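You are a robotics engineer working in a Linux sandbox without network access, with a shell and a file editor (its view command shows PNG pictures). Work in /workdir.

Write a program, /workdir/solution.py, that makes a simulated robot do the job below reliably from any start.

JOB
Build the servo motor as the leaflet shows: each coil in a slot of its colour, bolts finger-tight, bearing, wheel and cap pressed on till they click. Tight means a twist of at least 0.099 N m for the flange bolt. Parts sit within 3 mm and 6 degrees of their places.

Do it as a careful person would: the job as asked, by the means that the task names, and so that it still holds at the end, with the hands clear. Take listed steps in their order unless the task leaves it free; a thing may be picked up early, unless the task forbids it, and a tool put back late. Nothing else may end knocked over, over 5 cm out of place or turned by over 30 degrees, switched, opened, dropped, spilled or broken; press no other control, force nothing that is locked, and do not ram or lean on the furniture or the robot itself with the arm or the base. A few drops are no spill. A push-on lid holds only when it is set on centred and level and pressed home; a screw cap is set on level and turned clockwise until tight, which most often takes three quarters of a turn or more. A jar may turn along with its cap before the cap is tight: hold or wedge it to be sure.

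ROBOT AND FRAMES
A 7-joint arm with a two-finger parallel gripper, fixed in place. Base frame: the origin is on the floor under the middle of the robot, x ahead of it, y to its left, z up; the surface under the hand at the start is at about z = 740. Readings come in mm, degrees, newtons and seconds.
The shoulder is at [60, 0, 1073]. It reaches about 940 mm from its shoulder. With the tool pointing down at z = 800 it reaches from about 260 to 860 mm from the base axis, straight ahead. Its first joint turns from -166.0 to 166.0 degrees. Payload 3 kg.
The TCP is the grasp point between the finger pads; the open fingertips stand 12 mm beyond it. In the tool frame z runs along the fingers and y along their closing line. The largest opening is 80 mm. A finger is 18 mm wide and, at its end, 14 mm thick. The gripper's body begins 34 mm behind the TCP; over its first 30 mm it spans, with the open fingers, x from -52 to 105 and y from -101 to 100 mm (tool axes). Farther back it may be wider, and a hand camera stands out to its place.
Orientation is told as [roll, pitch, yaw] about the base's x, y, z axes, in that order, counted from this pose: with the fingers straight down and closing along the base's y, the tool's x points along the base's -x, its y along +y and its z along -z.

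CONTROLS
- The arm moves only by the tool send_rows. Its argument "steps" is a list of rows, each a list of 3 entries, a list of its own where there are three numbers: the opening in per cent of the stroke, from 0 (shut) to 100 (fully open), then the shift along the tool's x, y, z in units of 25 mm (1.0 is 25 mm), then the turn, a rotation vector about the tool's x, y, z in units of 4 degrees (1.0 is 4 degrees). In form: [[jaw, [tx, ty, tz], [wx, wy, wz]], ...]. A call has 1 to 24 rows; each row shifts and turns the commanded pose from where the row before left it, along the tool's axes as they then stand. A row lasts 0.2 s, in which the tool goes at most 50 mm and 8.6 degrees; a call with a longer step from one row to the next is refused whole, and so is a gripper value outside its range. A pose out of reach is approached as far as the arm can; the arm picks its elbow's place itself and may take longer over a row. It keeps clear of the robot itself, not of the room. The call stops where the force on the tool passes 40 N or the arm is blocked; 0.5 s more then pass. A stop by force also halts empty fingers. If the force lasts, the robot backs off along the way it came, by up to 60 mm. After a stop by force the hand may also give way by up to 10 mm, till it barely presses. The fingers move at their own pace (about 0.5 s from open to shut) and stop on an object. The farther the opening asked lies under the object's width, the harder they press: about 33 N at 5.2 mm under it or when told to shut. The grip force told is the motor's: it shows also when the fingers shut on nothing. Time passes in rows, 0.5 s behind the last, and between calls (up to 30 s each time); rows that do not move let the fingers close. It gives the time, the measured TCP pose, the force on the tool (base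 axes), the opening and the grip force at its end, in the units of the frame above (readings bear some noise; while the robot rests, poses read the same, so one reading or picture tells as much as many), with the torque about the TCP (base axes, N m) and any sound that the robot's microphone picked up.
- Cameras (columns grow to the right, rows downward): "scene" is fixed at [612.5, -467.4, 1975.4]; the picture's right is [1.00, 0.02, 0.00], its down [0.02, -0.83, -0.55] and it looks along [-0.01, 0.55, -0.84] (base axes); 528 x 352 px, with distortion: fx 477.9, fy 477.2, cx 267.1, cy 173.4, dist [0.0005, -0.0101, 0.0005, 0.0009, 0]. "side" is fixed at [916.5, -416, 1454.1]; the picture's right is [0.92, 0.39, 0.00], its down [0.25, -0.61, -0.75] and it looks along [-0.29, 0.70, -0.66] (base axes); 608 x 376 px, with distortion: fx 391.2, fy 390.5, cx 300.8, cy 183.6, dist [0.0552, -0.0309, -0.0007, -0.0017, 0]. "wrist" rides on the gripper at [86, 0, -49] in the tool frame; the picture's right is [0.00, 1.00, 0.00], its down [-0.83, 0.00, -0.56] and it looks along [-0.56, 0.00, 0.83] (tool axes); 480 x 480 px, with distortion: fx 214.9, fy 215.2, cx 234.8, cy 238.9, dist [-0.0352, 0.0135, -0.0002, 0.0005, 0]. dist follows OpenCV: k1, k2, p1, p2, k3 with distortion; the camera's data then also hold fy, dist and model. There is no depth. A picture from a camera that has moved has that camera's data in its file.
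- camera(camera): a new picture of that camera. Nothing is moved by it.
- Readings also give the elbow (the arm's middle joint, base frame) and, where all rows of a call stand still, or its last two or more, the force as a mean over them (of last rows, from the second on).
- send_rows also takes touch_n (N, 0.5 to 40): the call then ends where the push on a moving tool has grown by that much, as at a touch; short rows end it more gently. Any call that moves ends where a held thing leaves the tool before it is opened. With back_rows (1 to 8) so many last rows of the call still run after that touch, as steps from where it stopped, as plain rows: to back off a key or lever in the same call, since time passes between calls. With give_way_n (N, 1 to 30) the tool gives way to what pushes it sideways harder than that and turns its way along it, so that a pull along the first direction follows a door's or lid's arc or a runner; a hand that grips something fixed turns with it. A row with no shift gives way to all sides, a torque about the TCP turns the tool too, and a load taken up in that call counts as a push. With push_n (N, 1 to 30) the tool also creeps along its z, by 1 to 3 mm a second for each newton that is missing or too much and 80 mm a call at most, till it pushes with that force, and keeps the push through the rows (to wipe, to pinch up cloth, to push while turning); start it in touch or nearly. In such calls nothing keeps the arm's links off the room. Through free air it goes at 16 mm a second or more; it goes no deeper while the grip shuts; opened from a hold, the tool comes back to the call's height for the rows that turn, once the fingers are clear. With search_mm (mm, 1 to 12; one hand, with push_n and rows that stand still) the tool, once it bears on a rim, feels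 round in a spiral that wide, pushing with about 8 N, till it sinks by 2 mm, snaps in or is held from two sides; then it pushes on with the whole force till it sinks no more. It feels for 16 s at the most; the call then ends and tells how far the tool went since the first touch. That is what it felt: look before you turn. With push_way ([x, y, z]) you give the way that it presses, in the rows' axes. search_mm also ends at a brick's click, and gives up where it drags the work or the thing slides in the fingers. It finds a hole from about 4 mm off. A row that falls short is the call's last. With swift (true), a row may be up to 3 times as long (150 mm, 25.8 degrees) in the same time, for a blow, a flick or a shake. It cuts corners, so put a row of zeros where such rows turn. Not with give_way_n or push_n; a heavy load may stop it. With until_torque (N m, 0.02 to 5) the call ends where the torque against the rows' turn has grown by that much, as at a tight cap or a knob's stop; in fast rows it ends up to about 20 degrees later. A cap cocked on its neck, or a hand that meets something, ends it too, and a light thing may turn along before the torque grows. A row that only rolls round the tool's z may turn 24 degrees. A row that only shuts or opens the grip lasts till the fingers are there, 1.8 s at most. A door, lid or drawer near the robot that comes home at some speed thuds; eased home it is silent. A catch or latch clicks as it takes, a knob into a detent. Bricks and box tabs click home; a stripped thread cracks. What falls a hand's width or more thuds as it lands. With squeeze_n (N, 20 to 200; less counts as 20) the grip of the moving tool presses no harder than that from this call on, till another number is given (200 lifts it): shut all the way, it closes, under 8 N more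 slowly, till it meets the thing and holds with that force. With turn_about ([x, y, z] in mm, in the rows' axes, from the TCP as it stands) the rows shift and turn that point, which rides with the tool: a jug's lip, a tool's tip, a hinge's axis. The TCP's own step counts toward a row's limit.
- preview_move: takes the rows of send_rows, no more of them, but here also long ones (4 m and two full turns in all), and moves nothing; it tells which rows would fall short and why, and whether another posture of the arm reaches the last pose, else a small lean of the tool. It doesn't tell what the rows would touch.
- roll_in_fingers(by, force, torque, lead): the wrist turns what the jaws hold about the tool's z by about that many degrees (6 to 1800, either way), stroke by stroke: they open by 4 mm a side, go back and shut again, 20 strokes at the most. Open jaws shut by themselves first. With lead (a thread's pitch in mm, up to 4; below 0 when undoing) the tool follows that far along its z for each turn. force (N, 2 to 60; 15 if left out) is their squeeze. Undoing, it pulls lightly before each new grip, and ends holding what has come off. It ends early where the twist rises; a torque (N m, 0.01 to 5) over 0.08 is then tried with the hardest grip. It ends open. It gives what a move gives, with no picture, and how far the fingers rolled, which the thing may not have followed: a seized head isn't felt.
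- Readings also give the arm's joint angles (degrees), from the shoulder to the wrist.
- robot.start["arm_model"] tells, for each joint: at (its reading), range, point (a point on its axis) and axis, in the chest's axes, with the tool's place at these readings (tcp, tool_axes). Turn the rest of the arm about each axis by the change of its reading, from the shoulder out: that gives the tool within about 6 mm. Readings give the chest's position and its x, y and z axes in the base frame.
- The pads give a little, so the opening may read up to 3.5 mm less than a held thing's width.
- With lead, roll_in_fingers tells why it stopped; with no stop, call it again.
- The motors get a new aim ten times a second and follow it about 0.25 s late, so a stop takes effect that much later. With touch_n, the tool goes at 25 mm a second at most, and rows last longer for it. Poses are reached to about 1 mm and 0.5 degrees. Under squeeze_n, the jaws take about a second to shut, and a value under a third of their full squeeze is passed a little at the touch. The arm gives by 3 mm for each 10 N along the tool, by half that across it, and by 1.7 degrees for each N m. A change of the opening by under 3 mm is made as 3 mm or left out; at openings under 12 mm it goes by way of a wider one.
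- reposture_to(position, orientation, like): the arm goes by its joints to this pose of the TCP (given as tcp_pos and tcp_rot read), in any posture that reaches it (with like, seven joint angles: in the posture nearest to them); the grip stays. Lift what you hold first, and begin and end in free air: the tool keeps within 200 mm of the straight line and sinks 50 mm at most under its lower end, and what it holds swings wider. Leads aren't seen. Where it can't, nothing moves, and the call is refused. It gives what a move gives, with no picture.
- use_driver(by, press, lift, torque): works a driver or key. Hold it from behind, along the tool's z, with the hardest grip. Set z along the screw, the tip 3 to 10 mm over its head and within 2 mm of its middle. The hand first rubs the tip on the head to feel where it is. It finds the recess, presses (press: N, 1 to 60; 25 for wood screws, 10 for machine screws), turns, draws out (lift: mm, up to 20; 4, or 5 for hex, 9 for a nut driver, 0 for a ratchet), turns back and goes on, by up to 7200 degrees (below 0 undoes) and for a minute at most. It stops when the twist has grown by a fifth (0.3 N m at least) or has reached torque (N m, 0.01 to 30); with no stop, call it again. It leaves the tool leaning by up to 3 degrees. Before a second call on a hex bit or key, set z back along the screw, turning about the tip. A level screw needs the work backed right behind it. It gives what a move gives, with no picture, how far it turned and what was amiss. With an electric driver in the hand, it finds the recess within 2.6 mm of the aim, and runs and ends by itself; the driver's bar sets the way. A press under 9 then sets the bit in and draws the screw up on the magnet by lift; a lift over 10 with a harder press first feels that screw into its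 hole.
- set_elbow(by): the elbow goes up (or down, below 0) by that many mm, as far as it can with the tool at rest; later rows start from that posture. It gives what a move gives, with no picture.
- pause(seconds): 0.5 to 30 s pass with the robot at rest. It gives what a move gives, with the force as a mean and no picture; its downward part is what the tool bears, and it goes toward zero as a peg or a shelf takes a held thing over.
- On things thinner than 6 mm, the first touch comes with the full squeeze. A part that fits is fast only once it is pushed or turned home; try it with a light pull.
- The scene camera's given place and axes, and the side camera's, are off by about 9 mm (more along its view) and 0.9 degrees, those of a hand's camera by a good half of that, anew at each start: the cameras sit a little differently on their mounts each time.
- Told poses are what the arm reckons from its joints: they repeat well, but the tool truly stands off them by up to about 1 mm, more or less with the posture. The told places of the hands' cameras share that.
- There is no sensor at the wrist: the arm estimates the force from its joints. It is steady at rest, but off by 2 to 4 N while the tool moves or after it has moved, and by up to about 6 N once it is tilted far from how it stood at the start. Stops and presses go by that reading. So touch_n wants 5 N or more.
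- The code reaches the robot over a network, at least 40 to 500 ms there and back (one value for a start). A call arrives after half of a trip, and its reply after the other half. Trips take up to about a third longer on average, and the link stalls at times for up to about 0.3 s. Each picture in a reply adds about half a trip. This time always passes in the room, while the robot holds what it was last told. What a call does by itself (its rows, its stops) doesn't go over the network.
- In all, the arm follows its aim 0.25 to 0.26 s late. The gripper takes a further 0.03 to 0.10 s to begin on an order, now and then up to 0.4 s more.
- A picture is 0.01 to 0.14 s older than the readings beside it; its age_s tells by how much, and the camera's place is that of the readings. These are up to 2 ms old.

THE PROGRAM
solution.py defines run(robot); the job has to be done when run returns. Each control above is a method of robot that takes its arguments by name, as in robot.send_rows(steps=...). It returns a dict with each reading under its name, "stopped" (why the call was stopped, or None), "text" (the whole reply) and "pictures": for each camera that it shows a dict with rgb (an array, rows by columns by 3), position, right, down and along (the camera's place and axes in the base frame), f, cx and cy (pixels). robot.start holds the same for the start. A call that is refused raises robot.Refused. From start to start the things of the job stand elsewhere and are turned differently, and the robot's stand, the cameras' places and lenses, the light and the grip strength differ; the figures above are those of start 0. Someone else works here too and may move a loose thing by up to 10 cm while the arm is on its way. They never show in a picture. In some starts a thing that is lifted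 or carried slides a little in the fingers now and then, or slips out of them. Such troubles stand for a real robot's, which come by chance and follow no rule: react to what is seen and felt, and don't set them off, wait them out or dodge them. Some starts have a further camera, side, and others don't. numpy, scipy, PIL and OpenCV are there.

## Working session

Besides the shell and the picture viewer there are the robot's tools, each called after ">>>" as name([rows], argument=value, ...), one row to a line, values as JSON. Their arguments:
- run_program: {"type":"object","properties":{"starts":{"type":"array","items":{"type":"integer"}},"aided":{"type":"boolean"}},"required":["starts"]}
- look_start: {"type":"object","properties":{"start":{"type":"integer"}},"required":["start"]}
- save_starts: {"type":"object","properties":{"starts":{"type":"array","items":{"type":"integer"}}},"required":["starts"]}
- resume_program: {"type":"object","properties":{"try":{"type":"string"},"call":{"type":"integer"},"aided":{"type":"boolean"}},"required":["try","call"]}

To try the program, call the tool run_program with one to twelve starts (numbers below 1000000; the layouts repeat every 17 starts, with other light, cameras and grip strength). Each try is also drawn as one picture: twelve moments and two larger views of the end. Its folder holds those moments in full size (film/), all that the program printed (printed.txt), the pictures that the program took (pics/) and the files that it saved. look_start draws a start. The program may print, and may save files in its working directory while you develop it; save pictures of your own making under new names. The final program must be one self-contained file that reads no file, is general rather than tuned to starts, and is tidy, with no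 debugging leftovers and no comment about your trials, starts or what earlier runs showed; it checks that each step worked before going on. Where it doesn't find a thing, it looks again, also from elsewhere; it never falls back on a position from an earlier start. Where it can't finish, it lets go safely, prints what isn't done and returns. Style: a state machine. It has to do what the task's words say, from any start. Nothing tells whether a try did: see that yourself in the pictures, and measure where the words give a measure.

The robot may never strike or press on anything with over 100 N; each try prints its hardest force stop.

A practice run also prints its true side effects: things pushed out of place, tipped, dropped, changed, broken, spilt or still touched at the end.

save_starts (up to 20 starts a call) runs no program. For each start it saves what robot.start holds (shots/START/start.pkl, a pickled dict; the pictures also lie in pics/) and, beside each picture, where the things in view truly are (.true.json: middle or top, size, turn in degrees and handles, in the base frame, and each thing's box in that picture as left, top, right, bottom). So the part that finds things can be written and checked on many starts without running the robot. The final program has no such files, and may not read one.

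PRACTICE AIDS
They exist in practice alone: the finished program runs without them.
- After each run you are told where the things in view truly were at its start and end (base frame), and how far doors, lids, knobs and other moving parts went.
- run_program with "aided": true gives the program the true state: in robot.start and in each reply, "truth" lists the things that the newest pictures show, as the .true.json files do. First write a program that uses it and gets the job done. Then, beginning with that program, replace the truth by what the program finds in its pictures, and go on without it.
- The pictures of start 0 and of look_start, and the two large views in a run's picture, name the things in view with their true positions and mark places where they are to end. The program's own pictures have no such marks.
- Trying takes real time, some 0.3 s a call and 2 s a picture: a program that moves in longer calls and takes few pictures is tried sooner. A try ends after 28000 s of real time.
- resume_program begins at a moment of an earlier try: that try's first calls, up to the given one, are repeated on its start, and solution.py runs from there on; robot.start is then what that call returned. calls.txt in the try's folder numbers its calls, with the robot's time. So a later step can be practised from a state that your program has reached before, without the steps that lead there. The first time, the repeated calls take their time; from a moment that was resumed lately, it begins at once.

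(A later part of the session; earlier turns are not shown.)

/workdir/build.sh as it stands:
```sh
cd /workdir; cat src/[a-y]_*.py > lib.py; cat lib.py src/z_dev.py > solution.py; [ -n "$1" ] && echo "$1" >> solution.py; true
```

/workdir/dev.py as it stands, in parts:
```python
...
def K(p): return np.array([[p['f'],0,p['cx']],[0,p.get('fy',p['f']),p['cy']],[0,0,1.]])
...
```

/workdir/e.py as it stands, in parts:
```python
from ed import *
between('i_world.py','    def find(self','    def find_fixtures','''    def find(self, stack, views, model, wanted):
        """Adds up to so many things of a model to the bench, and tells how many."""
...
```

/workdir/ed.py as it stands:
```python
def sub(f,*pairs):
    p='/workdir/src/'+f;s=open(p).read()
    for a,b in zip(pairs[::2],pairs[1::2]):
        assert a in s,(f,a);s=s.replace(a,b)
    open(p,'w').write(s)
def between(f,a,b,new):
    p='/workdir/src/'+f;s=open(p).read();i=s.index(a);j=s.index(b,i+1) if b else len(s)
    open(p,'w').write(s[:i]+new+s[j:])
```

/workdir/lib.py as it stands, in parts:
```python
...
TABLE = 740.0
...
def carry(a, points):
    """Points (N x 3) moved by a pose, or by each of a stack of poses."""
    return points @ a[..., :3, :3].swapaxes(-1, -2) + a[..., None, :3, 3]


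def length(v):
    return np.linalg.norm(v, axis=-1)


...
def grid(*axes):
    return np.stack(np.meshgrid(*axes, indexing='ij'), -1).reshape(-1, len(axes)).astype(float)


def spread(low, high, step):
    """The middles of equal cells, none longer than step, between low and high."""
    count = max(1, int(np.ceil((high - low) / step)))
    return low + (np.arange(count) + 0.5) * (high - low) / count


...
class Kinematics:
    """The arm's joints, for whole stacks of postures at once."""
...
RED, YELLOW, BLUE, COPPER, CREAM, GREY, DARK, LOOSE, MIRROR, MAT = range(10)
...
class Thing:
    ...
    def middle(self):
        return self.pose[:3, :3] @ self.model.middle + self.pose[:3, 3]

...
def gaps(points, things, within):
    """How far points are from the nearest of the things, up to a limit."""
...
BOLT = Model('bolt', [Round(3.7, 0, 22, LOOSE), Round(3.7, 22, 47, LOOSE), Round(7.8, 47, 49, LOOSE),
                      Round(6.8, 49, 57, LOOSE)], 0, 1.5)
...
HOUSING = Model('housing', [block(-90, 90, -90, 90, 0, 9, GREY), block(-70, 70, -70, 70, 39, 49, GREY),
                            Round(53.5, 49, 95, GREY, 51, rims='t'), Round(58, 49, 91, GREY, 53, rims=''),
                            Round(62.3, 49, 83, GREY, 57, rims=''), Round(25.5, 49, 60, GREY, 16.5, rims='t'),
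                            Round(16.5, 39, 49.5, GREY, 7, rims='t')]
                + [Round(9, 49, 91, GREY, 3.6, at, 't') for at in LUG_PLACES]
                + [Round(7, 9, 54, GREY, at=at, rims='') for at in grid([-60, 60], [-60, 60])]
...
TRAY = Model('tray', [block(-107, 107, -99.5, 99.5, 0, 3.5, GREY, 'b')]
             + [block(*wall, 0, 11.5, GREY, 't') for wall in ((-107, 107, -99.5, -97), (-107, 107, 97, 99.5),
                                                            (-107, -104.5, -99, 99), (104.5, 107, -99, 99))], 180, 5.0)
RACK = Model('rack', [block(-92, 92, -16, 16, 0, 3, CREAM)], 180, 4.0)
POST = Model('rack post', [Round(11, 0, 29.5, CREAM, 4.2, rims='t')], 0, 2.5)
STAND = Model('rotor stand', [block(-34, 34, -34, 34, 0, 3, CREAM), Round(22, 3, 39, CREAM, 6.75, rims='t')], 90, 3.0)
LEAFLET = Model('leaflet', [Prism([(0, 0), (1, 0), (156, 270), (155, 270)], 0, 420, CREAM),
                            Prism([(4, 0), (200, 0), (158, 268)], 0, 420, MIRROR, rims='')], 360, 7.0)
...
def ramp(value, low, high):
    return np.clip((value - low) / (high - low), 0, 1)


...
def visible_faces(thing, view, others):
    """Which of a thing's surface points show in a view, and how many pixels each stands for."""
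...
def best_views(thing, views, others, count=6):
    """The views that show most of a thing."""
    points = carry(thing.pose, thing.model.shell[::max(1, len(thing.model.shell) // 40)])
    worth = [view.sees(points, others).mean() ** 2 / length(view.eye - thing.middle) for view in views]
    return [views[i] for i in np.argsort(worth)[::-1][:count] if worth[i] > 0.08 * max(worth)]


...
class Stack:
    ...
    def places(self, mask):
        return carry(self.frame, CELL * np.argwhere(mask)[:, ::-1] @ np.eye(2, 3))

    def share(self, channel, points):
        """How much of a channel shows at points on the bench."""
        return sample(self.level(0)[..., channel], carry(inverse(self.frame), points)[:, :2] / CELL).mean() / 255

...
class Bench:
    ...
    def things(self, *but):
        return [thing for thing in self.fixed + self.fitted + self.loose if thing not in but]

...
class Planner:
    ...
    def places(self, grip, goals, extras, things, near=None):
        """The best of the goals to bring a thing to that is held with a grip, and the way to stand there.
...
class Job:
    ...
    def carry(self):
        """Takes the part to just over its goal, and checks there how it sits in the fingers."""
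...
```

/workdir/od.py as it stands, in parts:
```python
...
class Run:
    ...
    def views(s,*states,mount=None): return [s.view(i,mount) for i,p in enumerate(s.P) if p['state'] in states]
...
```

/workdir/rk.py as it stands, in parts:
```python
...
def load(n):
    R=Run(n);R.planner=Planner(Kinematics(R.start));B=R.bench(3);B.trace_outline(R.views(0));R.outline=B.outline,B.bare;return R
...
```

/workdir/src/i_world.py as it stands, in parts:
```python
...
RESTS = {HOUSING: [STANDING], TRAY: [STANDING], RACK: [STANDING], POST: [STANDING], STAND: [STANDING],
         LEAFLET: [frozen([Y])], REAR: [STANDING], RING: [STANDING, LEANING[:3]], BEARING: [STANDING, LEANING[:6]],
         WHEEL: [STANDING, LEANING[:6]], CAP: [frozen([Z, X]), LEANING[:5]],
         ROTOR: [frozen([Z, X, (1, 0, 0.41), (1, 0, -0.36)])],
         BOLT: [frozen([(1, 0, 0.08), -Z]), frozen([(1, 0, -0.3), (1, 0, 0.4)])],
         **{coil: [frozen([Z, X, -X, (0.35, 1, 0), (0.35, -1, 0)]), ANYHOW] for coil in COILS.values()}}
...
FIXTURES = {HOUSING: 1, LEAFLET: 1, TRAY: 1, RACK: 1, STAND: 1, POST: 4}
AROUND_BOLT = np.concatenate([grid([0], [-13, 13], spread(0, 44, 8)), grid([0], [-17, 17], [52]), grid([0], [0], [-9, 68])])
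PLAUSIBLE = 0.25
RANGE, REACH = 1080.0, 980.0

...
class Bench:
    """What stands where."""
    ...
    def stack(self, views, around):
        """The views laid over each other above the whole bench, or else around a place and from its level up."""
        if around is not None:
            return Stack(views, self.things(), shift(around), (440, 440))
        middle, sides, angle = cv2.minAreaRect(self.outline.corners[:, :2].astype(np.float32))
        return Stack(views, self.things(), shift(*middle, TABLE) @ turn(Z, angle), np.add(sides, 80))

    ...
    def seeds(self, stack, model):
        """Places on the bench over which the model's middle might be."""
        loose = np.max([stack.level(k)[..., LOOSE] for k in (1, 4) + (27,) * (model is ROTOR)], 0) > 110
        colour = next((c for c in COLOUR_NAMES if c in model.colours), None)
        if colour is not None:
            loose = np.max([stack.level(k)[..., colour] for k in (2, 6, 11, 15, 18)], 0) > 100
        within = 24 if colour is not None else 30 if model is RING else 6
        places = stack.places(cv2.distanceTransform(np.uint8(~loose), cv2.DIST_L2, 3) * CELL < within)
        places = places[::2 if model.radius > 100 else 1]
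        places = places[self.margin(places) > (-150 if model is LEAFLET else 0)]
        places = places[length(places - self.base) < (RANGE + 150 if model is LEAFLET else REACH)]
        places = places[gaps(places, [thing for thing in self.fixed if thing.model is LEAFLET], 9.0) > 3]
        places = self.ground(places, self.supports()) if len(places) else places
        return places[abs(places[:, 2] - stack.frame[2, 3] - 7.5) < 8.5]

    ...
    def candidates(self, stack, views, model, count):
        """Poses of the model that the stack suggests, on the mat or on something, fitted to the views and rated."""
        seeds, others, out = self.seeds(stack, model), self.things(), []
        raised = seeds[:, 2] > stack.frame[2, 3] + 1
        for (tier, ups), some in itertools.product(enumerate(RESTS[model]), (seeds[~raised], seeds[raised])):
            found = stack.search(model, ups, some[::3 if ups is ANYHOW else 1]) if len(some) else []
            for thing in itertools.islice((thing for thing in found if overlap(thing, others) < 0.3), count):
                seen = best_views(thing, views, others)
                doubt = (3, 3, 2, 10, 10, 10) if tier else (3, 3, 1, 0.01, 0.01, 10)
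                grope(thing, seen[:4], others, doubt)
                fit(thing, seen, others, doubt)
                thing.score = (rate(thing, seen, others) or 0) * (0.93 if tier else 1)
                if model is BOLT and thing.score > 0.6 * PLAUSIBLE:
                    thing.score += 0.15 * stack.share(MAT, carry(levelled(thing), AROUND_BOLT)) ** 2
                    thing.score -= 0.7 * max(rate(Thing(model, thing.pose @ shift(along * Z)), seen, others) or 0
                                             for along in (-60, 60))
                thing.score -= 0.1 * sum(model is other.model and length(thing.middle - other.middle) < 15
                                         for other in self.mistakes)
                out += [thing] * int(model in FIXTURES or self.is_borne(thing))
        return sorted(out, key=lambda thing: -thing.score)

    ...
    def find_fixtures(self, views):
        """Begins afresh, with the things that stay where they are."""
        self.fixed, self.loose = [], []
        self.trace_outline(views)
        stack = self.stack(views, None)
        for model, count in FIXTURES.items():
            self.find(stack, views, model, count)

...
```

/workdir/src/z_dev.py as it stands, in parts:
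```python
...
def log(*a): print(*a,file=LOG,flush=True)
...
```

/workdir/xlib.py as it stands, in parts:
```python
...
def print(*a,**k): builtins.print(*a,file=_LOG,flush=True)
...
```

```bash
cd /workdir && cat src/g_fit.py src/h_search.py; python3 - <<'EOF'
import pickle,glob,numpy as np
for n in '018_start107 018_start118 017_start87 018_start109 014_start76 018_start102'.split():
    D=pickle.load(open(f'runs/{n}/log.pkl','rb'))
    for k in (1,2): print(n,k,[(m[:6],p[:3,3].round().tolist()) for m,p,s in D['states'][k]['fixed'] if m in('leaflet','tray','rack')])
EOF
```

```text
# ------------------------------------------------------------------------------------------------ fitting the models

def visible_contours(thing, view, others):
    points, ways, outs = thing.model.contours(carry(inverse(thing.pose), view.eye[None])[0])
    seen = view.sees(carry(thing.pose, points + 0.3 * outs), [thing, *others])
    return points[seen], ways[seen]


def visible_faces(thing, view, others):
    """Which of a thing's surface points show in a view, and how many pixels each stands for."""
    model = thing.model
    points, normals = carry(thing.pose, model.points), model.normals @ thing.pose[:3, :3].T
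    facing = (unit(view.eye - points) * normals).sum(1)
    seen = np.flatnonzero(facing > 0.1)
    seen = seen[view.sees(points[seen] + 0.2 * normals[seen], [thing, *others])]
    return seen, facing[seen] * (1.4 * model.step * view.lens[0, 0] / view.project(points[seen])[1]) ** 2


def contrast_across(view, pixels, across):
    xx, xy, yy = np.moveaxis(sample(view.features()[1], pixels), -1, 0)
    nx, ny = across[..., 0], across[..., 1]
    return np.sqrt(np.maximum((xx - yy) * (nx * nx - ny * ny) + 4 * xy * nx * ny, 0))


def grope(thing, views, others, doubt, axes=np.eye(3), rounds=5, tries=120):
    """Tries poses at random around a thing's own, ever nearer to the best, for its colours and edges to agree."""
    random, model = np.random.default_rng(0), thing.model
    centre, start, change, width = shift(model.middle), thing.pose, np.zeros(6), np.array(doubt, float)
    for i in range(rounds):
        if i % 3 == 0:
            probes = []
            for view in views:
                (faces, areas), (edges, ways) = visible_faces(thing, view, others), visible_contours(thing, view, others)
                if len(faces) > 4 and len(edges) > 4:
                    faces, some = random.choice(faces, 60, p=areas / areas.sum()), random.choice(len(edges), 90)
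                    ends = view.project(carry(thing.pose, np.stack([edges[some], edges[some] + ways[some]])))[0]
                    probes.append((view, np.r_[model.points[faces], edges[some]], model.colours[faces],
                                   unit(ends[1] - ends[0]) @ [[0, 1], [-1, 0]], np.sqrt(areas.sum())))
            if not probes:
                return
        changes = change + width * random.normal(size=(tries, 6)) * (np.arange(tries) > 0)[:, None]
        poses = nudge(start @ centre, changes[:, :3] @ axes.T, changes[:, 3:] @ axes.T) @ inverse(centre)
        merit = -0.004 * ((changes / doubt) ** 2).sum(1)
        for view, points, colours, across, size in probes:
            pixels = view.project(carry(poses, points))[0]
            column, row = np.clip(pixels[:, :60].round(), 0, np.subtract(view.size, 1)).astype(int).transpose(2, 0, 1)
            agree = view.features()[0][row, column, colours].mean(1) / 255
            agree += ramp(contrast_across(view, pixels[:, 60:], across), 0.1, 0.8).mean(1)
            merit += agree * size / sum(probe[4] for probe in probes)
        best = np.argsort(merit)[::-1][:tries // 12]
        change = np.average(changes[best], 0, np.arange(len(best), 0, -1) ** 2)
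        width = 0.25 * width + 0.7 * changes[best].std(0)
        thing.pose = nudge(start @ centre, axes @ change[:3], axes @ change[3:]) @ inverse(centre)


def nearest_edges(view, points, ways, window):
    """For model edges in the room: their normals in the picture, the way in pixels to a like edge, and its contrast."""
    pixels, depth = view.project(points)
    along = view.project(points + ways)[0] - pixels
    across = unit(along) @ [[0, 1], [-1, 0]]
    step = max(0.5, window / 4)
    offsets = np.arange(-np.ceil(2 * window / step) - 1, np.ceil(2 * window / step) + 2) * step
    contrast = contrast_across(view, pixels[:, None] + offsets[:, None] * across[:, None], across[:, None])
    before, middle, after = contrast[:, :-2], contrast[:, 1:-1], contrast[:, 2:]
    merit = (middle >= before) * (middle > after) * middle / (middle + 0.7) * np.exp(-offsets[1:-1] ** 2 / window ** 2)
    best = np.arange(len(points)), merit.argmax(1)
    bend = np.maximum(2 * middle[best] - before[best] - after[best], 1e-6)
    found = offsets[1:-1][best[1]] + step * np.clip((after[best] - before[best]) / (2 * bend), -0.5, 0.5)
    extent = np.minimum(length(along) * depth / view.lens[0, 0], 1)
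    return across, found, ramp(middle[best], 0.12, 0.7) * (merit[best] > 0), extent


def edge_equations(thing, view, contours, window):
    """How edges move in the picture with a shift and a turn of the thing, how far they should, and their weights."""
    points, ways = carry(thing.pose, contours[0]), contours[1] @ thing.pose[:3, :3].T
    across, found, contrast, extent = nearest_edges(view, points, ways, window)
    local = (points - view.eye) @ view.camera[:3, :3]
    scale = view.lens[0, 0] / local[:, 2:]
    slope = scale * np.c_[across, -(across * local[:, :2]).sum(1) / local[:, 2]] @ view.camera[:3, :3].T
    rows = np.c_[slope, np.radians(np.cross(points - thing.middle, slope))]
    share = np.minimum(thing.model.step * scale[:, 0] * extent / 6, 1)
    return rows, found, share * contrast / (0.4 ** 2 + 0.1 * window ** 2 + found ** 2)


def fit(thing, views, others, doubt, windows=(2, 1.3, 1, 1), axes=np.eye(3), prior=None):
    """Moves a thing till its edges lie on those in the views, and gives how sure its pose is then.

    'doubt' tells how far it may be from the prior pose: in shifts along the given axes and in turns about them.
    """
    frame = np.kron(np.eye(2), axes)
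    firmness = frame @ np.diag(1 / np.square(doubt, dtype=float)) @ frame.T
    prior, centre = thing.pose if prior is None else prior, shift(thing.model.middle)
    for i, window in enumerate(windows):
        if i % 2 == 0:
            contours = [visible_contours(thing, view, others) for view in views]
        normal, right = firmness.copy(), firmness @ np.concatenate(difference(thing.pose @ centre, prior @ centre))
        for view, seen in zip(views, contours):
            if len(seen[0]) > 5:
                rows, found, weights = edge_equations(thing, view, seen, window)
                normal += rows.T @ (weights[:, None] * rows)
                right += rows.T @ (weights * found)
        change = np.linalg.solve(normal, right)
        thing.pose = nudge(thing.pose @ centre, change[:3], change[3:]) @ inverse(centre)
    return np.sqrt(np.diag(frame.T @ inverse(normal) @ frame))


def agreement(thing, view, others):
    """How well a view bears a thing out, in its edges and in its colours, and how many pixels of it show there."""
    model, axes = thing.model, thing.pose[:3, :3]
    (seen, areas), contours = visible_faces(thing, view, others), visible_contours(thing, view, others)
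    if len(seen) < 5 or len(contours[0]) < 5:
        return 0.0, 0.0, 0.0
    pixels, depth = view.project(carry(thing.pose, model.points[seen]))
    colours = sample(view.features()[0], pixels)[np.arange(len(pixels)), model.colours[seen]] / 255
    parts = [(colours * areas)[part].sum() / areas[part].sum()
             for part in (model.colours[seen] == colour for colour in set(model.colours[seen]))
             if areas[part].sum() > 0.08 * areas.sum()]
    _, found, contrast, extent = nearest_edges(view, carry(thing.pose, contours[0]), contours[1] @ axes.T, 1.0)
    edges = np.average(contrast * np.exp(-(found / (0.9 + 40 / depth.mean())) ** 2), weights=extent + 1e-6)
    return edges, np.exp(np.log(np.add(parts, 0.05) / 1.05).mean()), areas.sum()


def rate(thing, views, others):
    """How well the views bear a thing out, from 0 to 1; None where they do not show its place."""
    edges, colours, areas = np.transpose([agreement(thing, view, others) for view in views] or [(0, 0, 0)])
    return thing.model.weight * np.average(edges * colours, weights=areas) if areas.sum() > 40 else None


def best_views(thing, views, others, count=6):
    """The views that show most of a thing."""
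    points = carry(thing.pose, thing.model.shell[::max(1, len(thing.model.shell) // 40)])
    worth = [view.sees(points, others).mean() ** 2 / length(view.eye - thing.middle) for view in views]
    return [views[i] for i in np.argsort(worth)[::-1][:count] if worth[i] > 0.08 * max(worth)]


# ---------------------------------------------------------------------------------------------------------- searching

CELL, LEVEL, LEVELS, EDGE_WAYS = 2.0, 3.0, 37, 6
CHANNELS = MAT + 1 + EDGE_WAYS


class Stack:
    """The views laid over each other on level planes above the bench.

    What truly lies on a plane shows sharp there. Each cell holds its colours and its edges, by direction.
    """

    def __init__(self, views, things, frame, sides):
        self.frame = frame @ shift(-sides[0] / 2, -sides[1] / 2, 0)
        self.size = int(sides[0] / CELL), int(sides[1] / CELL)
        self.cells = np.zeros((LEVELS, self.size[1], self.size[0], CHANNELS), np.uint8)
        self.filled, self.sources = set(), []
        places = carry(self.frame, grid(spread(0, sides[0], 20), spread(0, sides[1], 20), [0]))
        for view in views:
            if view.covers(places).any():
                rays = view.rays(grid(np.arange(0, view.size[1], 2), np.arange(0, view.size[0], 2))[:, ::-1] + 0.5)
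                reach = np.min([thing.cast(view.eye, rays) for thing in things] + [np.full(len(rays), 1e4)], 0)
                floor, weight = (cv2.resize(values.reshape(view.size[1] // 2, -1).astype(np.float32), view.size,
                                            interpolation=cv2.INTER_NEAREST)
                                 for values in (view.eye[2] + reach * rays[:, 2], np.maximum(-rays[:, 2], 0) ** 4))
                for thing in things:
                    for pixel in view.project(carry(thing.pose, visible_contours(thing, view, things)[0]))[0]:
                        cv2.circle(weight, pixel.round().astype(int), 2, 0, -1)
                weight *= view.clear * (300 / max(view.eye[2] - TABLE, 100)) ** 2
                self.sources.append((view, floor, np.dstack([view.rgb * weight[..., None], weight])))

    def level(self, k):
        if k not in self.filled:
            self.filled.add(k)
            origin, total = self.frame[:3, 3] + k * LEVEL * Z, np.zeros((*self.size[::-1], 4), np.float32)
            for view, floor, image in self.sources:
                if view.eye[2] > origin[2] + 20:
                    warp = view.lens @ view.camera[:3, :3].T @ np.c_[CELL * self.frame[:3, :2], origin - view.eye]
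                    shown = cv2.copyTo(image, (floor < origin[2] + 2.5).view(np.uint8))
                    total += cv2.warpPerspective(shown, warp, self.size, flags=cv2.INTER_LINEAR | cv2.WARP_INVERSE_MAP)
            mean, known = total[..., :3] / (total[..., 3:] + 1e-6), total[..., 3:] > 0.01
            xx, xy, yy = cv2.split(cv2.GaussianBlur(slopes(mean, 0.5), (0, 0), 0.6))
            edges = [np.sqrt(np.maximum((yy - xx) * np.cos(2 * a) - 2 * xy * np.sin(2 * a), 0))
                     for a in np.arange(EDGE_WAYS, dtype=np.float32) * np.pi / EDGE_WAYS]
            inside = cv2.erode(known.view(np.uint8), np.ones((5, 5), np.uint8))[..., None]
            self.cells[k, ..., :MAT + 1] = classify(mean) * known
            self.cells[k, ..., MAT + 1:] = 255 * ramp(np.dstack(edges), 0.1, 0.9) * inside
        return self.cells[k]

    def places(self, mask):
        return carry(self.frame, CELL * np.argwhere(mask)[:, ::-1] @ np.eye(2, 3))

    def share(self, channel, points):
        """How much of a channel shows at points on the bench."""
        return sample(self.level(0)[..., channel], carry(inverse(self.frame), points)[:, :2] / CELL).mean() / 255

    def offsets(self, points, channels):
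        steps = np.round(points / [CELL, CELL, LEVEL]).astype(np.int32)
        return ((steps[..., 2] * self.size[1] + steps[..., 1]) * self.size[0] + steps[..., 0]) * CHANNELS + channels

    def search(self, model, ups, seeds):
        """Yields the likeliest poses of a model that rests on one of the seeds with one of its 'ups' pointing up."""
        poses, points, channels = templates(model, ups)
        seeds = carry(inverse(self.frame), seeds)
        for k in np.unique(np.add.outer(np.unique((points[..., 2] / LEVEL).round()), (0, 1, 2, 3))):
            self.level(int(k))
        offsets, starts, flat = self.offsets(points, channels), self.offsets(seeds, 0), self.cells.reshape(-1)

        def total(ways, spots, columns):
            return sum(flat.take(column[ways] + starts[spots], mode='clip').astype(np.int32) for column in columns)

        def leading(sums, keep):
            return np.argpartition(sums, -keep)[-keep:] if len(sums) > keep else np.arange(len(sums))

        first = [leading(total(way, slice(None), offsets.T[:12]), 200000 // len(poses)) for way in range(len(poses))]
        ways, spots = np.repeat(np.arange(len(poses)), len(first[0])), np.concatenate(first)
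        kept = leading(total(ways, spots, offsets.T[:36]), 20000)
        ways, spots = ways[kept], spots[kept]
        sums, out = total(ways, spots, offsets.T), []
        while len(out) < 100 and sums.any():
            i = sums.argmax()
            out.append(Thing(model, self.frame @ shift(seeds[spots[i]]) @ poses[ways[i]]))
            facing = poses[:, :3, 2 if model.period == 0 else 0:3]
            alike = (facing * facing[ways[i]]).sum(1).min(1) > 0.85
            rivals = sum(length(thing.middle - out[-1].middle) < 0.6 * model.radius for thing in out)
            sums[(length(seeds[spots] - seeds[spots[i]]) < 0.5 * model.radius) & (alike[ways] | (rivals >= 5))] = 0
            yield Thing(model, out[-1].pose)


def upright(up):
    """The least turn that brings a direction to point up."""
    axis = np.cross(up, Z)
    return turn(unit(axis) if length(axis) > 1e-6 else X, angle_between(np.array(up, float), Z))


def resting(model, up):
    """The pose of a model that rests on the ground over the origin with one of its directions pointing up."""
    lean = upright(np.array(up, float))
    return shift(-(lean[:3, :3] @ model.middle) * [1, 1, 0] - Z * carry(lean, model.shell)[:, 2].min()) @ lean


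@functools.lru_cache(maxsize=None)
def templates(model, ups):
    """Resting poses of a model over the origin, with points that show from above and the channel that each wants."""
    random, out = np.random.default_rng(0), []
    for up in ups:
        thing = Thing(model, resting(model, up))
        eye, axes = 2000 * Z, thing.pose[:3, :3]

        def showing(points):
            return (thing.cast(eye, unit(points - eye)) > length(points - eye)) & (points[:, 2] < (LEVELS - 4) * LEVEL)

        edges, ways, outs = model.contours(carry(inverse(thing.pose), eye[None])[0])
        edges, ways, faces = carry(thing.pose, edges), ways @ axes.T, carry(thing.pose, model.points)
        sharp = random.choice(np.flatnonzero(showing(edges + 0.3 * outs @ axes.T) & (abs(ways[:, 2]) < 0.8)), 64)
        plain = random.choice(np.flatnonzero(showing(faces + 0.5 * Z) & (model.normals @ axes[2] > 0.3)), 36)
        beside = np.concatenate([edges[sharp] + side * unit(np.cross(ways[sharp], Z)) for side in (-5, 5)])
        beside = random.choice(beside[np.isinf(thing.cast(eye, unit(beside - eye)))], 24)
        points, order = np.r_[edges[sharp], faces[plain], beside], random.permutation(124)
        period = model.period if abs(up[2]) == 1 else 360
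        for yaw in spread(0, period, min(18, np.degrees(4.5 / model.radius))):
            channels = MAT + 1 + np.round((bearing_of(ways[sharp]) + yaw) / 180 * EDGE_WAYS).astype(int) % EDGE_WAYS
            out.append(((turn(Z, yaw) @ thing.pose)[None], carry(turn(Z, yaw), points)[None, order],
                        np.r_[channels, model.colours[plain], [MAT] * 24][None, order]))
    return joined(out)
018_start107 1 [('leafle', [873.0, 180.0, 741.0]), ('tray', [597.0, 69.0, 742.0]), ('rack', [720.0, -199.0, 753.0])]
018_start107 2 [('leafle', [869.0, 181.0, 745.0]), ('tray', [971.0, 75.0, 743.0]), ('rack', [490.0, -200.0, 741.0])]
018_start118 1 [('leafle', [302.0, 826.0, 739.0]), ('tray', [162.0, 609.0, 736.0]), ('rack', [318.0, 304.0, 736.0])]
018_start118 2 [('leafle', [292.0, 830.0, 745.0]), ('tray', [592.0, 764.0, 742.0]), ('rack', [275.0, 347.0, 742.0])]
017_start87 1 [('leafle', [451.0, 727.0, 741.0]), ('tray', [234.0, 539.0, 739.0]), ('rack', [360.0, 263.0, 738.0])]
017_start87 2 [('leafle', [1024.0, 643.0, 741.0]), ('tray', [233.0, 545.0, 738.0]), ('rack', [347.0, 276.0, 741.0])]
018_start109 1 [('leafle', [459.0, 778.0, 740.0])]
018_start109 2 [('leafle', [458.0, 777.0, 744.0]), ('tray', [233.0, 616.0, 739.0]), ('rack', [539.0, 732.0, 743.0])]
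014_start76 1 [('leafle', [352.0, 761.0, 741.0]), ('tray', [228.0, 490.0, 737.0]), ('rack', [348.0, 206.0, 736.0])]
014_start76 2 [('leafle', [350.0, 760.0, 745.0]), ('tray', [495.0, 745.0, 742.0]), ('rack', [672.0, 498.0, 744.0])]
018_start102 1 [('leafle', [619.0, 687.0, 741.0]), ('tray', [374.0, 473.0, 742.0]), ('rack', [650.0, 370.0, 754.0])]
018_start102 2 [('leafle', [619.0, 680.0, 745.0]), ('tray', [375.0, 474.0, 738.0]), ('rack', [488.0, 206.0, 740.0])]
```

```bash
cd /workdir && cat > q.py <<'EOF'
from ed import *
sub('i_world.py',"places = places[gaps(places, [thing for","places = places[gaps(places + 10 * Z, [thing for")
EOF
python3 q.py; sh build.sh; cat od.py | head -25; cat > fx2.py <<'EOF'
"refind fixtures from the logged views"
from od import *
for n in sys.argv[1:]:
    R=Run(n);K=Kinematics(R.start);k=[k for k,S in enumerate(R.S) if S['name']=='study'][-1]
    V=R.views(k-1,k);B=Bench(K.shoulder*[1,1,0]+TABLE*Z);f=B.candidates;out=[]
    def g(stack,views,model,count):
        r=f(stack,views,model,count)
        if model in (LEAFLET,TRAY,RACK,STAND,HOUSING):
            u=[]
            for t in r:
                if all(length(t.middle-o.middle)>40 for o in u): u.append(t)
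            out.append(model.name[:5]+' '+' '.join(f'({t.middle[0]:.0f},{t.middle[1]:.0f}){t.score:.2f}' for t in u[:2]))
        return r
    B.candidates=g;B.find_fixtures(V);print(int(n.split('start')[1])%17,n,'; '.join(out),flush=True)
EOF
(timeout 570 python3 fx2.py 018_start107 018_start118 017_start87 018_start109 014_start76 014_start68 014_start69 > /tmp/a.txt 2>&1 &  timeout 570 python3 fx2.py  017_start88 017_start86 017_start101 014_start84 014_start72 018_start110 018_start113 > /tmp/b.txt 2>&1; wait); cat /tmp/a.txt /tmp/b.txt
```

```text
"offline helpers for the real modules"
import sys,time,pickle,json,os; sys.path.insert(0,'/workdir')
from lib import *
from dev import sheet
np.set_printoptions(suppress=True,linewidth=200,precision=2)
def survey(s,run='009'):
    L=pickle.load(open(f'/workdir/runs/{run}_start{s}/log.pkl','rb'))
    V=[View(p,p['tool'],p['w']) for p in L['views']]
    for v,p in zip(V,L['views']): v.tag=p['tag'];v.mount(CAMERA_MOUNT)
    f=f'/workdir/runs/{run}_start{s}/cal.pkl'
    if not os.path.exists(f): pickle.dump(calibrate(V),open(f,'wb'))
    M,P=pickle.load(open(f,'rb'))
    for v in V: v.mount(M)
    T={}
    for p in L['views']:
        for t in p['truth'] or []: T[(t['name'],tuple(np.round(np.array(t['centre'])/3)))]=t
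    return V,M,P,list(T.values()),L['start']
def ortho(V,c,z,half,st,yaw=0,g=10):
    a,b=np.meshgrid(np.arange(-half,half,st),np.arange(half,-half,-st))
    P=np.array([c[0],c[1],TABLE+z])+a[...,None]*heading(yaw)+b[...,None]*heading(yaw+90);S=0;W=1e-9
    for v in V:
        u,d=v.project(P);w=sample(v.clear,u)*(d>20)*(np.maximum(v.eye[2]-P[...,2],0)/length(v.eye-P)**2)**4;w=w*1e10
        S=S+w[...,None]*cv2.remap(v.rgb,u.astype(np.float32),None,cv2.INTER_CUBIC);W=W+w
    from meas import grid as gr
    return gr((S/W[...,None]).astype(np.uint8)[:,:,::-1].copy(),half,st,g)
5 018_start107 housi (650,-200)0.63 (650,-114)0.13; leafl (967,-30)0.72 (1069,39)0.32; tray (601,69)0.49 (597,-21)0.13; rack (490,-200)0.54 (724,-200)0.44; rotor (725,-370)0.73 (836,-327)0.15
16 018_start118 housi (388,460)0.61 (436,414)0.15; leafl (530,791)0.62 (299,493)0.12; tray (162,615)0.54 (215,554)0.16; rack (275,347)0.45 (308,314)0.29; rotor (562,393)0.69 (177,508)0.15
2 017_start87 housi (460,389)0.54 (228,564)0.11; leafl (797,723)0.81 (614,906)0.77; tray (233,545)0.48 (595,738)0.31; rack (347,276)0.45 (699,511)0.38; rotor (633,321)0.57 (754,483)0.27
7 018_start109 housi (459,460)0.61 (800,583)0.11; leafl (682,705)0.62 (401,305)0.15; tray (233,616)0.51 (286,564)0.19; rack (346,347)0.48 (379,314)0.27; rotor (633,393)0.74 (549,244)0.16
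8 014_start76 housi (460,319)0.58 (652,530)0.12; leafl (558,655)0.87 (659,571)0.28; tray (228,490)0.47 (404,275)0.10; rack (347,206)0.62 (379,174)0.35; rotor (633,251)0.78 (641,-30)0.12
0 014_start68 housi (601,318)0.57 (669,385)0.11; leafl (934,624)0.91 (829,578)0.74; tray (374,474)0.48 (311,399)0.12; rack (707,731)0.58 (488,205)0.43; rotor (774,251)0.75 (716,418)0.13
1 014_start69 housi (531,389)0.63 (321,519)0.11; leafl (722,669)0.37 (578,935)0.32; tray (310,531)0.54 (365,481)0.17; rack (418,276)0.51 (583,442)0.44; rotor (705,322)0.74 (618,383)0.13
3 017_start88 housi (389,459)0.61 (177,596)0.16; leafl (531,796)0.74 (428,902)0.28; tray (170,614)0.51 (300,446)0.10; rack (276,346)0.50 (247,376)0.29; rotor (562,393)0.75 (572,230)0.18
1 017_start86 housi (530,389)0.66 (326,525)0.16; leafl (904,612)0.80 (717,668)0.73; tray (309,530)0.59 (646,744)0.43; rack (417,275)0.52 (659,609)0.38; rotor (703,322)0.73 (792,494)0.21
16 017_start101 housi (388,460)0.61 (437,509)0.12; leafl (530,791)0.74 (-69,905)0.67; tray (162,615)0.48 (227,547)0.11; rack (275,347)0.52 (305,317)0.32; rotor (562,393)0.68 (790,280)0.13
16 014_start84 housi (389,460)0.59 (438,508)0.13; leafl (535,792)0.48 (-52,924)0.36; tray (162,616)0.53 (231,545)0.13; rack (277,347)0.38 (244,380)0.24; rotor (562,393)0.63 (224,375)0.07
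4 014_start72 housi (650,-150)0.66 (612,103)0.16; leafl (972,-144)0.71 (1122,224)0.61; tray (600,119)0.52 (600,48)0.22; rack (490,-150)0.52 (490,-193)0.36; rotor (725,-320)0.75 (712,-509)0.15
8 018_start110 housi (460,317)0.62 (506,363)0.13; leafl (553,662)0.58 (847,596)0.26; tray (229,490)0.49 (418,370)0.10; rack (347,205)0.61 (318,234)0.34; rotor (633,250)0.73 (641,-32)0.16
11 018_start113 housi (530,389)0.58 (357,508)0.09; leafl (772,635)0.71 (1006,521)0.40; tray (305,544)0.46 (369,466)0.09; rack (417,276)0.48 (453,240)0.30; rotor (703,321)0.69 (595,247)0.12
```

```bash
cd /workdir && cat > fx2.py <<'EOF'
"refind fixtures from the logged views"
from od import *
for n in sys.argv[1:]:
    R=Run(n);K=Kinematics(R.start);k=[k for k,S in enumerate(R.S) if S['name']=='study'][-1]
    V=R.views(k-1,k);B=Bench(K.shoulder*[1,1,0]+TABLE*Z);f=B.candidates;out=[]
    def cover(t):
        P=carry(t.pose,t.model.points);O=B.things();s=np.zeros(len(P),bool)
        for v in best_views(t,V,O): s[visible_faces(t,v,O)[0]]=1
        return s.mean()
    def g(stack,views,model,count):
        r=f(stack,views,model,count)
        if model in (LEAFLET,TRAY,RACK):
            u=[]
            for t in r:
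                if all(length(t.middle-o.middle)>25 for o in u): u.append(t)
            out.append(model.name[:5]+' '+' '.join(f'({t.middle[0]:.0f},{t.middle[1]:.0f}){t.score:.2f}/{cover(t):.2f}' for t in u[:3] if t.score>.25))
        return r
    B.candidates=g;B.find_fixtures(V);print(int(n.split('start')[1])%17,n,'; '.join(out),flush=True)
EOF
(timeout 570 python3 fx2.py 018_start107 017_start87 018_start109 014_start68 014_start69 > /tmp/a.txt 2>&1 &  timeout 570 python3 fx2.py  017_start86 017_start101 014_start84 014_start72 018_start113 > /tmp/b.txt 2>&1; wait); cat /tmp/a.txt /tmp/b.txt
```

```text
5 018_start107 leafl (967,-30)0.72/0.22 (1069,39)0.32/0.22 (1072,176)0.27/0.18; tray (601,69)0.49/0.57; rack (490,-200)0.54/0.59 (724,-200)0.44/0.36 (490,-239)0.34/0.58
2 017_start87 leafl (797,723)0.81/0.15 (614,906)0.77/0.14 (670,653)0.74/0.16; tray (233,545)0.48/0.61 (595,738)0.31/0.36; rack (347,276)0.45/0.58 (699,511)0.38/0.50 (626,581)0.36/0.50
7 018_start109 leafl (682,705)0.62/0.15; tray (233,616)0.51/0.55; rack (346,347)0.48/0.58 (379,314)0.27/0.58 (315,378)0.26/0.58
0 014_start68 leafl (934,624)0.91/0.18 (829,578)0.74/0.20 (837,722)0.69/0.21; tray (374,474)0.48/0.61; rack (707,731)0.58/0.09 (488,205)0.43/0.59 (458,235)0.31/0.59
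1 014_start69 leafl (722,669)0.37/0.20 (578,935)0.32/0.18 (698,823)0.32/0.18; tray (310,531)0.54/0.53; rack (418,276)0.51/0.59 (583,442)0.44/0.30 (584,337)0.36/0.47
1 017_start86 leafl (904,612)0.80/0.11 (717,668)0.73/0.12 (1029,481)0.27/0.10; tray (309,530)0.59/0.53 (646,744)0.43/0.42; rack (417,275)0.52/0.59 (659,609)0.38/0.51 (699,566)0.37/0.50
16 017_start101 leafl (530,791)0.74/0.19 (-69,905)0.67/0.17; tray (162,615)0.48/0.53; rack (275,347)0.52/0.58 (305,317)0.32/0.58 (364,900)0.29/0.08
16 014_start84 leafl (535,792)0.48/0.20 (-52,924)0.36/0.19; tray (162,616)0.53/0.61; rack (277,347)0.38/0.58
4 014_start72 leafl (972,-144)0.71/0.16 (1122,224)0.61/0.14; tray (600,119)0.52/0.57; rack (490,-150)0.52/0.57 (490,-193)0.36/0.58
11 018_start113 leafl (772,635)0.71/0.17 (1006,521)0.40/0.19 (99,867)0.26/0.20; tray (305,544)0.46/0.57; rack (417,276)0.48/0.59 (453,240)0.30/0.58 (389,304)0.29/0.58
```

```bash
cd /workdir && cat > q.py <<'EOF'
from ed import *
sub('i_world.py',"PLAUSIBLE = 0.25\n","BEFORE_LEAFLET = grid([-12], [0], spread(0, 420, 10))\n\"\"\"Where bare mat shows beside a bolt and the leaflet, but not beside what only looks like them.\"\"\"\nPLAUSIBLE = 0.25\n",
"                if model is BOLT and thing.score > 0.6","""                if model is LEAFLET:
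                    thing.score *= ramp(stack.share(MAT, carry(thing.pose, BEFORE_LEAFLET)), 0.2, 0.7)
                if model is BOLT and thing.score > 0.6""",
"        raised = seeds[:, 2] > stack.frame[2, 3] + 1\n        for (tier, ups), some in itertools.product(enumerate(RESTS[model]), (seeds[~raised], seeds[raised])):",
"        raised = seeds[:, 2] > stack.frame[2, 3] + 1\n        grounds = [seeds[~raised]] + [seeds[raised]] * (model not in FIXTURES or model is POST)\n        for (tier, ups), some in itertools.product(enumerate(RESTS[model]), grounds):")
EOF
python3 q.py; sh build.sh; sed -i "s|/{cover(t):.2f}|/{stack.share(MAT, carry(t.pose, BEFORE_LEAFLET))*(model is LEAFLET):.2f}|; s/t.score>.25/t.score>.15/" fx2.py
(timeout 570 python3 fx2.py 018_start107 017_start87 018_start109 014_start68 014_start69 018_start118 014_start76 017_start88 > /tmp/a.txt 2>&1 &  timeout 570 python3 fx2.py  017_start86 017_start101 014_start84 014_start72 018_start113 018_start106 018_start110 017_start91 > /tmp/b.txt 2>&1; wait); cat /tmp/a.txt /tmp/b.txt
```

```text
5 018_start107 leafl (967,-30)0.72/0.82; tray (601,69)0.49/0.00; rack (490,-200)0.54/0.00 (490,-239)0.34/0.00 (491,-129)0.24/0.00
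2 017_start87 leafl (670,653)0.74/0.92; tray (233,545)0.48/0.00 (251,563)0.20/0.00 (284,493)0.16/0.00; rack (347,276)0.45/0.00 (384,239)0.26/0.00 (297,327)0.23/0.00
7 018_start109 leafl (682,705)0.62/0.80; tray (233,616)0.51/0.00 (286,564)0.19/0.00; rack (346,347)0.48/0.00 (379,314)0.27/0.00 (315,378)0.26/0.00
0 014_start68 leafl (829,578)0.74/1.00 (918,468)0.32/0.95 (753,685)0.20/0.82; tray (374,474)0.48/0.00; rack (707,731)0.58/0.00 (488,205)0.43/0.00 (458,235)0.31/0.00
1 014_start69 leafl (722,669)0.37/0.89; tray (310,531)0.54/0.00 (365,481)0.17/0.00 (258,578)0.16/0.00; rack (418,276)0.51/0.00 (451,244)0.28/0.00 (379,315)0.27/0.00
16 018_start118 leafl (530,791)0.62/0.99; tray (162,615)0.54/0.00 (215,554)0.16/0.00; rack (275,347)0.45/0.00 (308,314)0.29/0.00 (238,384)0.24/0.00
8 014_start76 leafl (558,655)0.87/0.99 (659,571)0.28/0.79; tray (228,490)0.47/0.00; rack (347,206)0.62/0.00 (379,174)0.35/0.00 (315,238)0.34/0.00
3 017_start88 leafl (531,796)0.74/0.85 (428,902)0.28/0.95; tray (170,614)0.51/0.00; rack (276,346)0.50/0.00 (247,376)0.29/0.00 (306,317)0.29/0.00
1 017_start86 leafl (717,668)0.73/0.84; tray (309,530)0.59/0.00 (363,479)0.17/0.00; rack (417,275)0.52/0.00 (454,239)0.31/0.00 (361,331)0.21/0.00
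16 017_start101 leafl (530,791)0.74/0.99; tray (162,615)0.48/0.00; rack (275,347)0.52/0.00 (305,317)0.32/0.00 (364,900)0.29/0.00
16 014_start84 leafl (535,792)0.48/1.00 (408,877)0.22/1.00; tray (162,616)0.53/0.00; rack (277,347)0.38/0.00 (244,380)0.24/0.00 (309,314)0.21/0.00
4 014_start72 leafl (972,-144)0.71/0.99; tray (600,119)0.52/0.00 (600,48)0.22/0.00; rack (490,-150)0.52/0.00 (490,-193)0.36/0.00 (490,-96)0.25/0.00
11 018_start113 leafl (772,635)0.71/0.94; tray (305,544)0.46/0.00; rack (417,276)0.48/0.00 (453,240)0.30/0.00 (389,304)0.29/0.00
4 018_start106 leafl (972,-144)0.74/0.99 (962,-284)0.34/0.85 (984,2)0.26/1.00; tray (600,119)0.56/0.00 (601,46)0.21/0.00 (600,14)0.18/0.00; rack (490,-151)0.55/0.00 (490,-194)0.34/0.00 (490,-104)0.29/0.00
8 018_start110 leafl (553,662)0.58/0.99; tray (229,490)0.49/0.00; rack (347,205)0.61/0.00 (318,234)0.34/0.00 (380,171)0.32/0.00
6 017_start91 leafl (512,696)0.84/1.00; tray (91,616)0.47/0.00; rack (205,347)0.53/0.00 (235,317)0.37/0.00 (176,376)0.31/0.00
```

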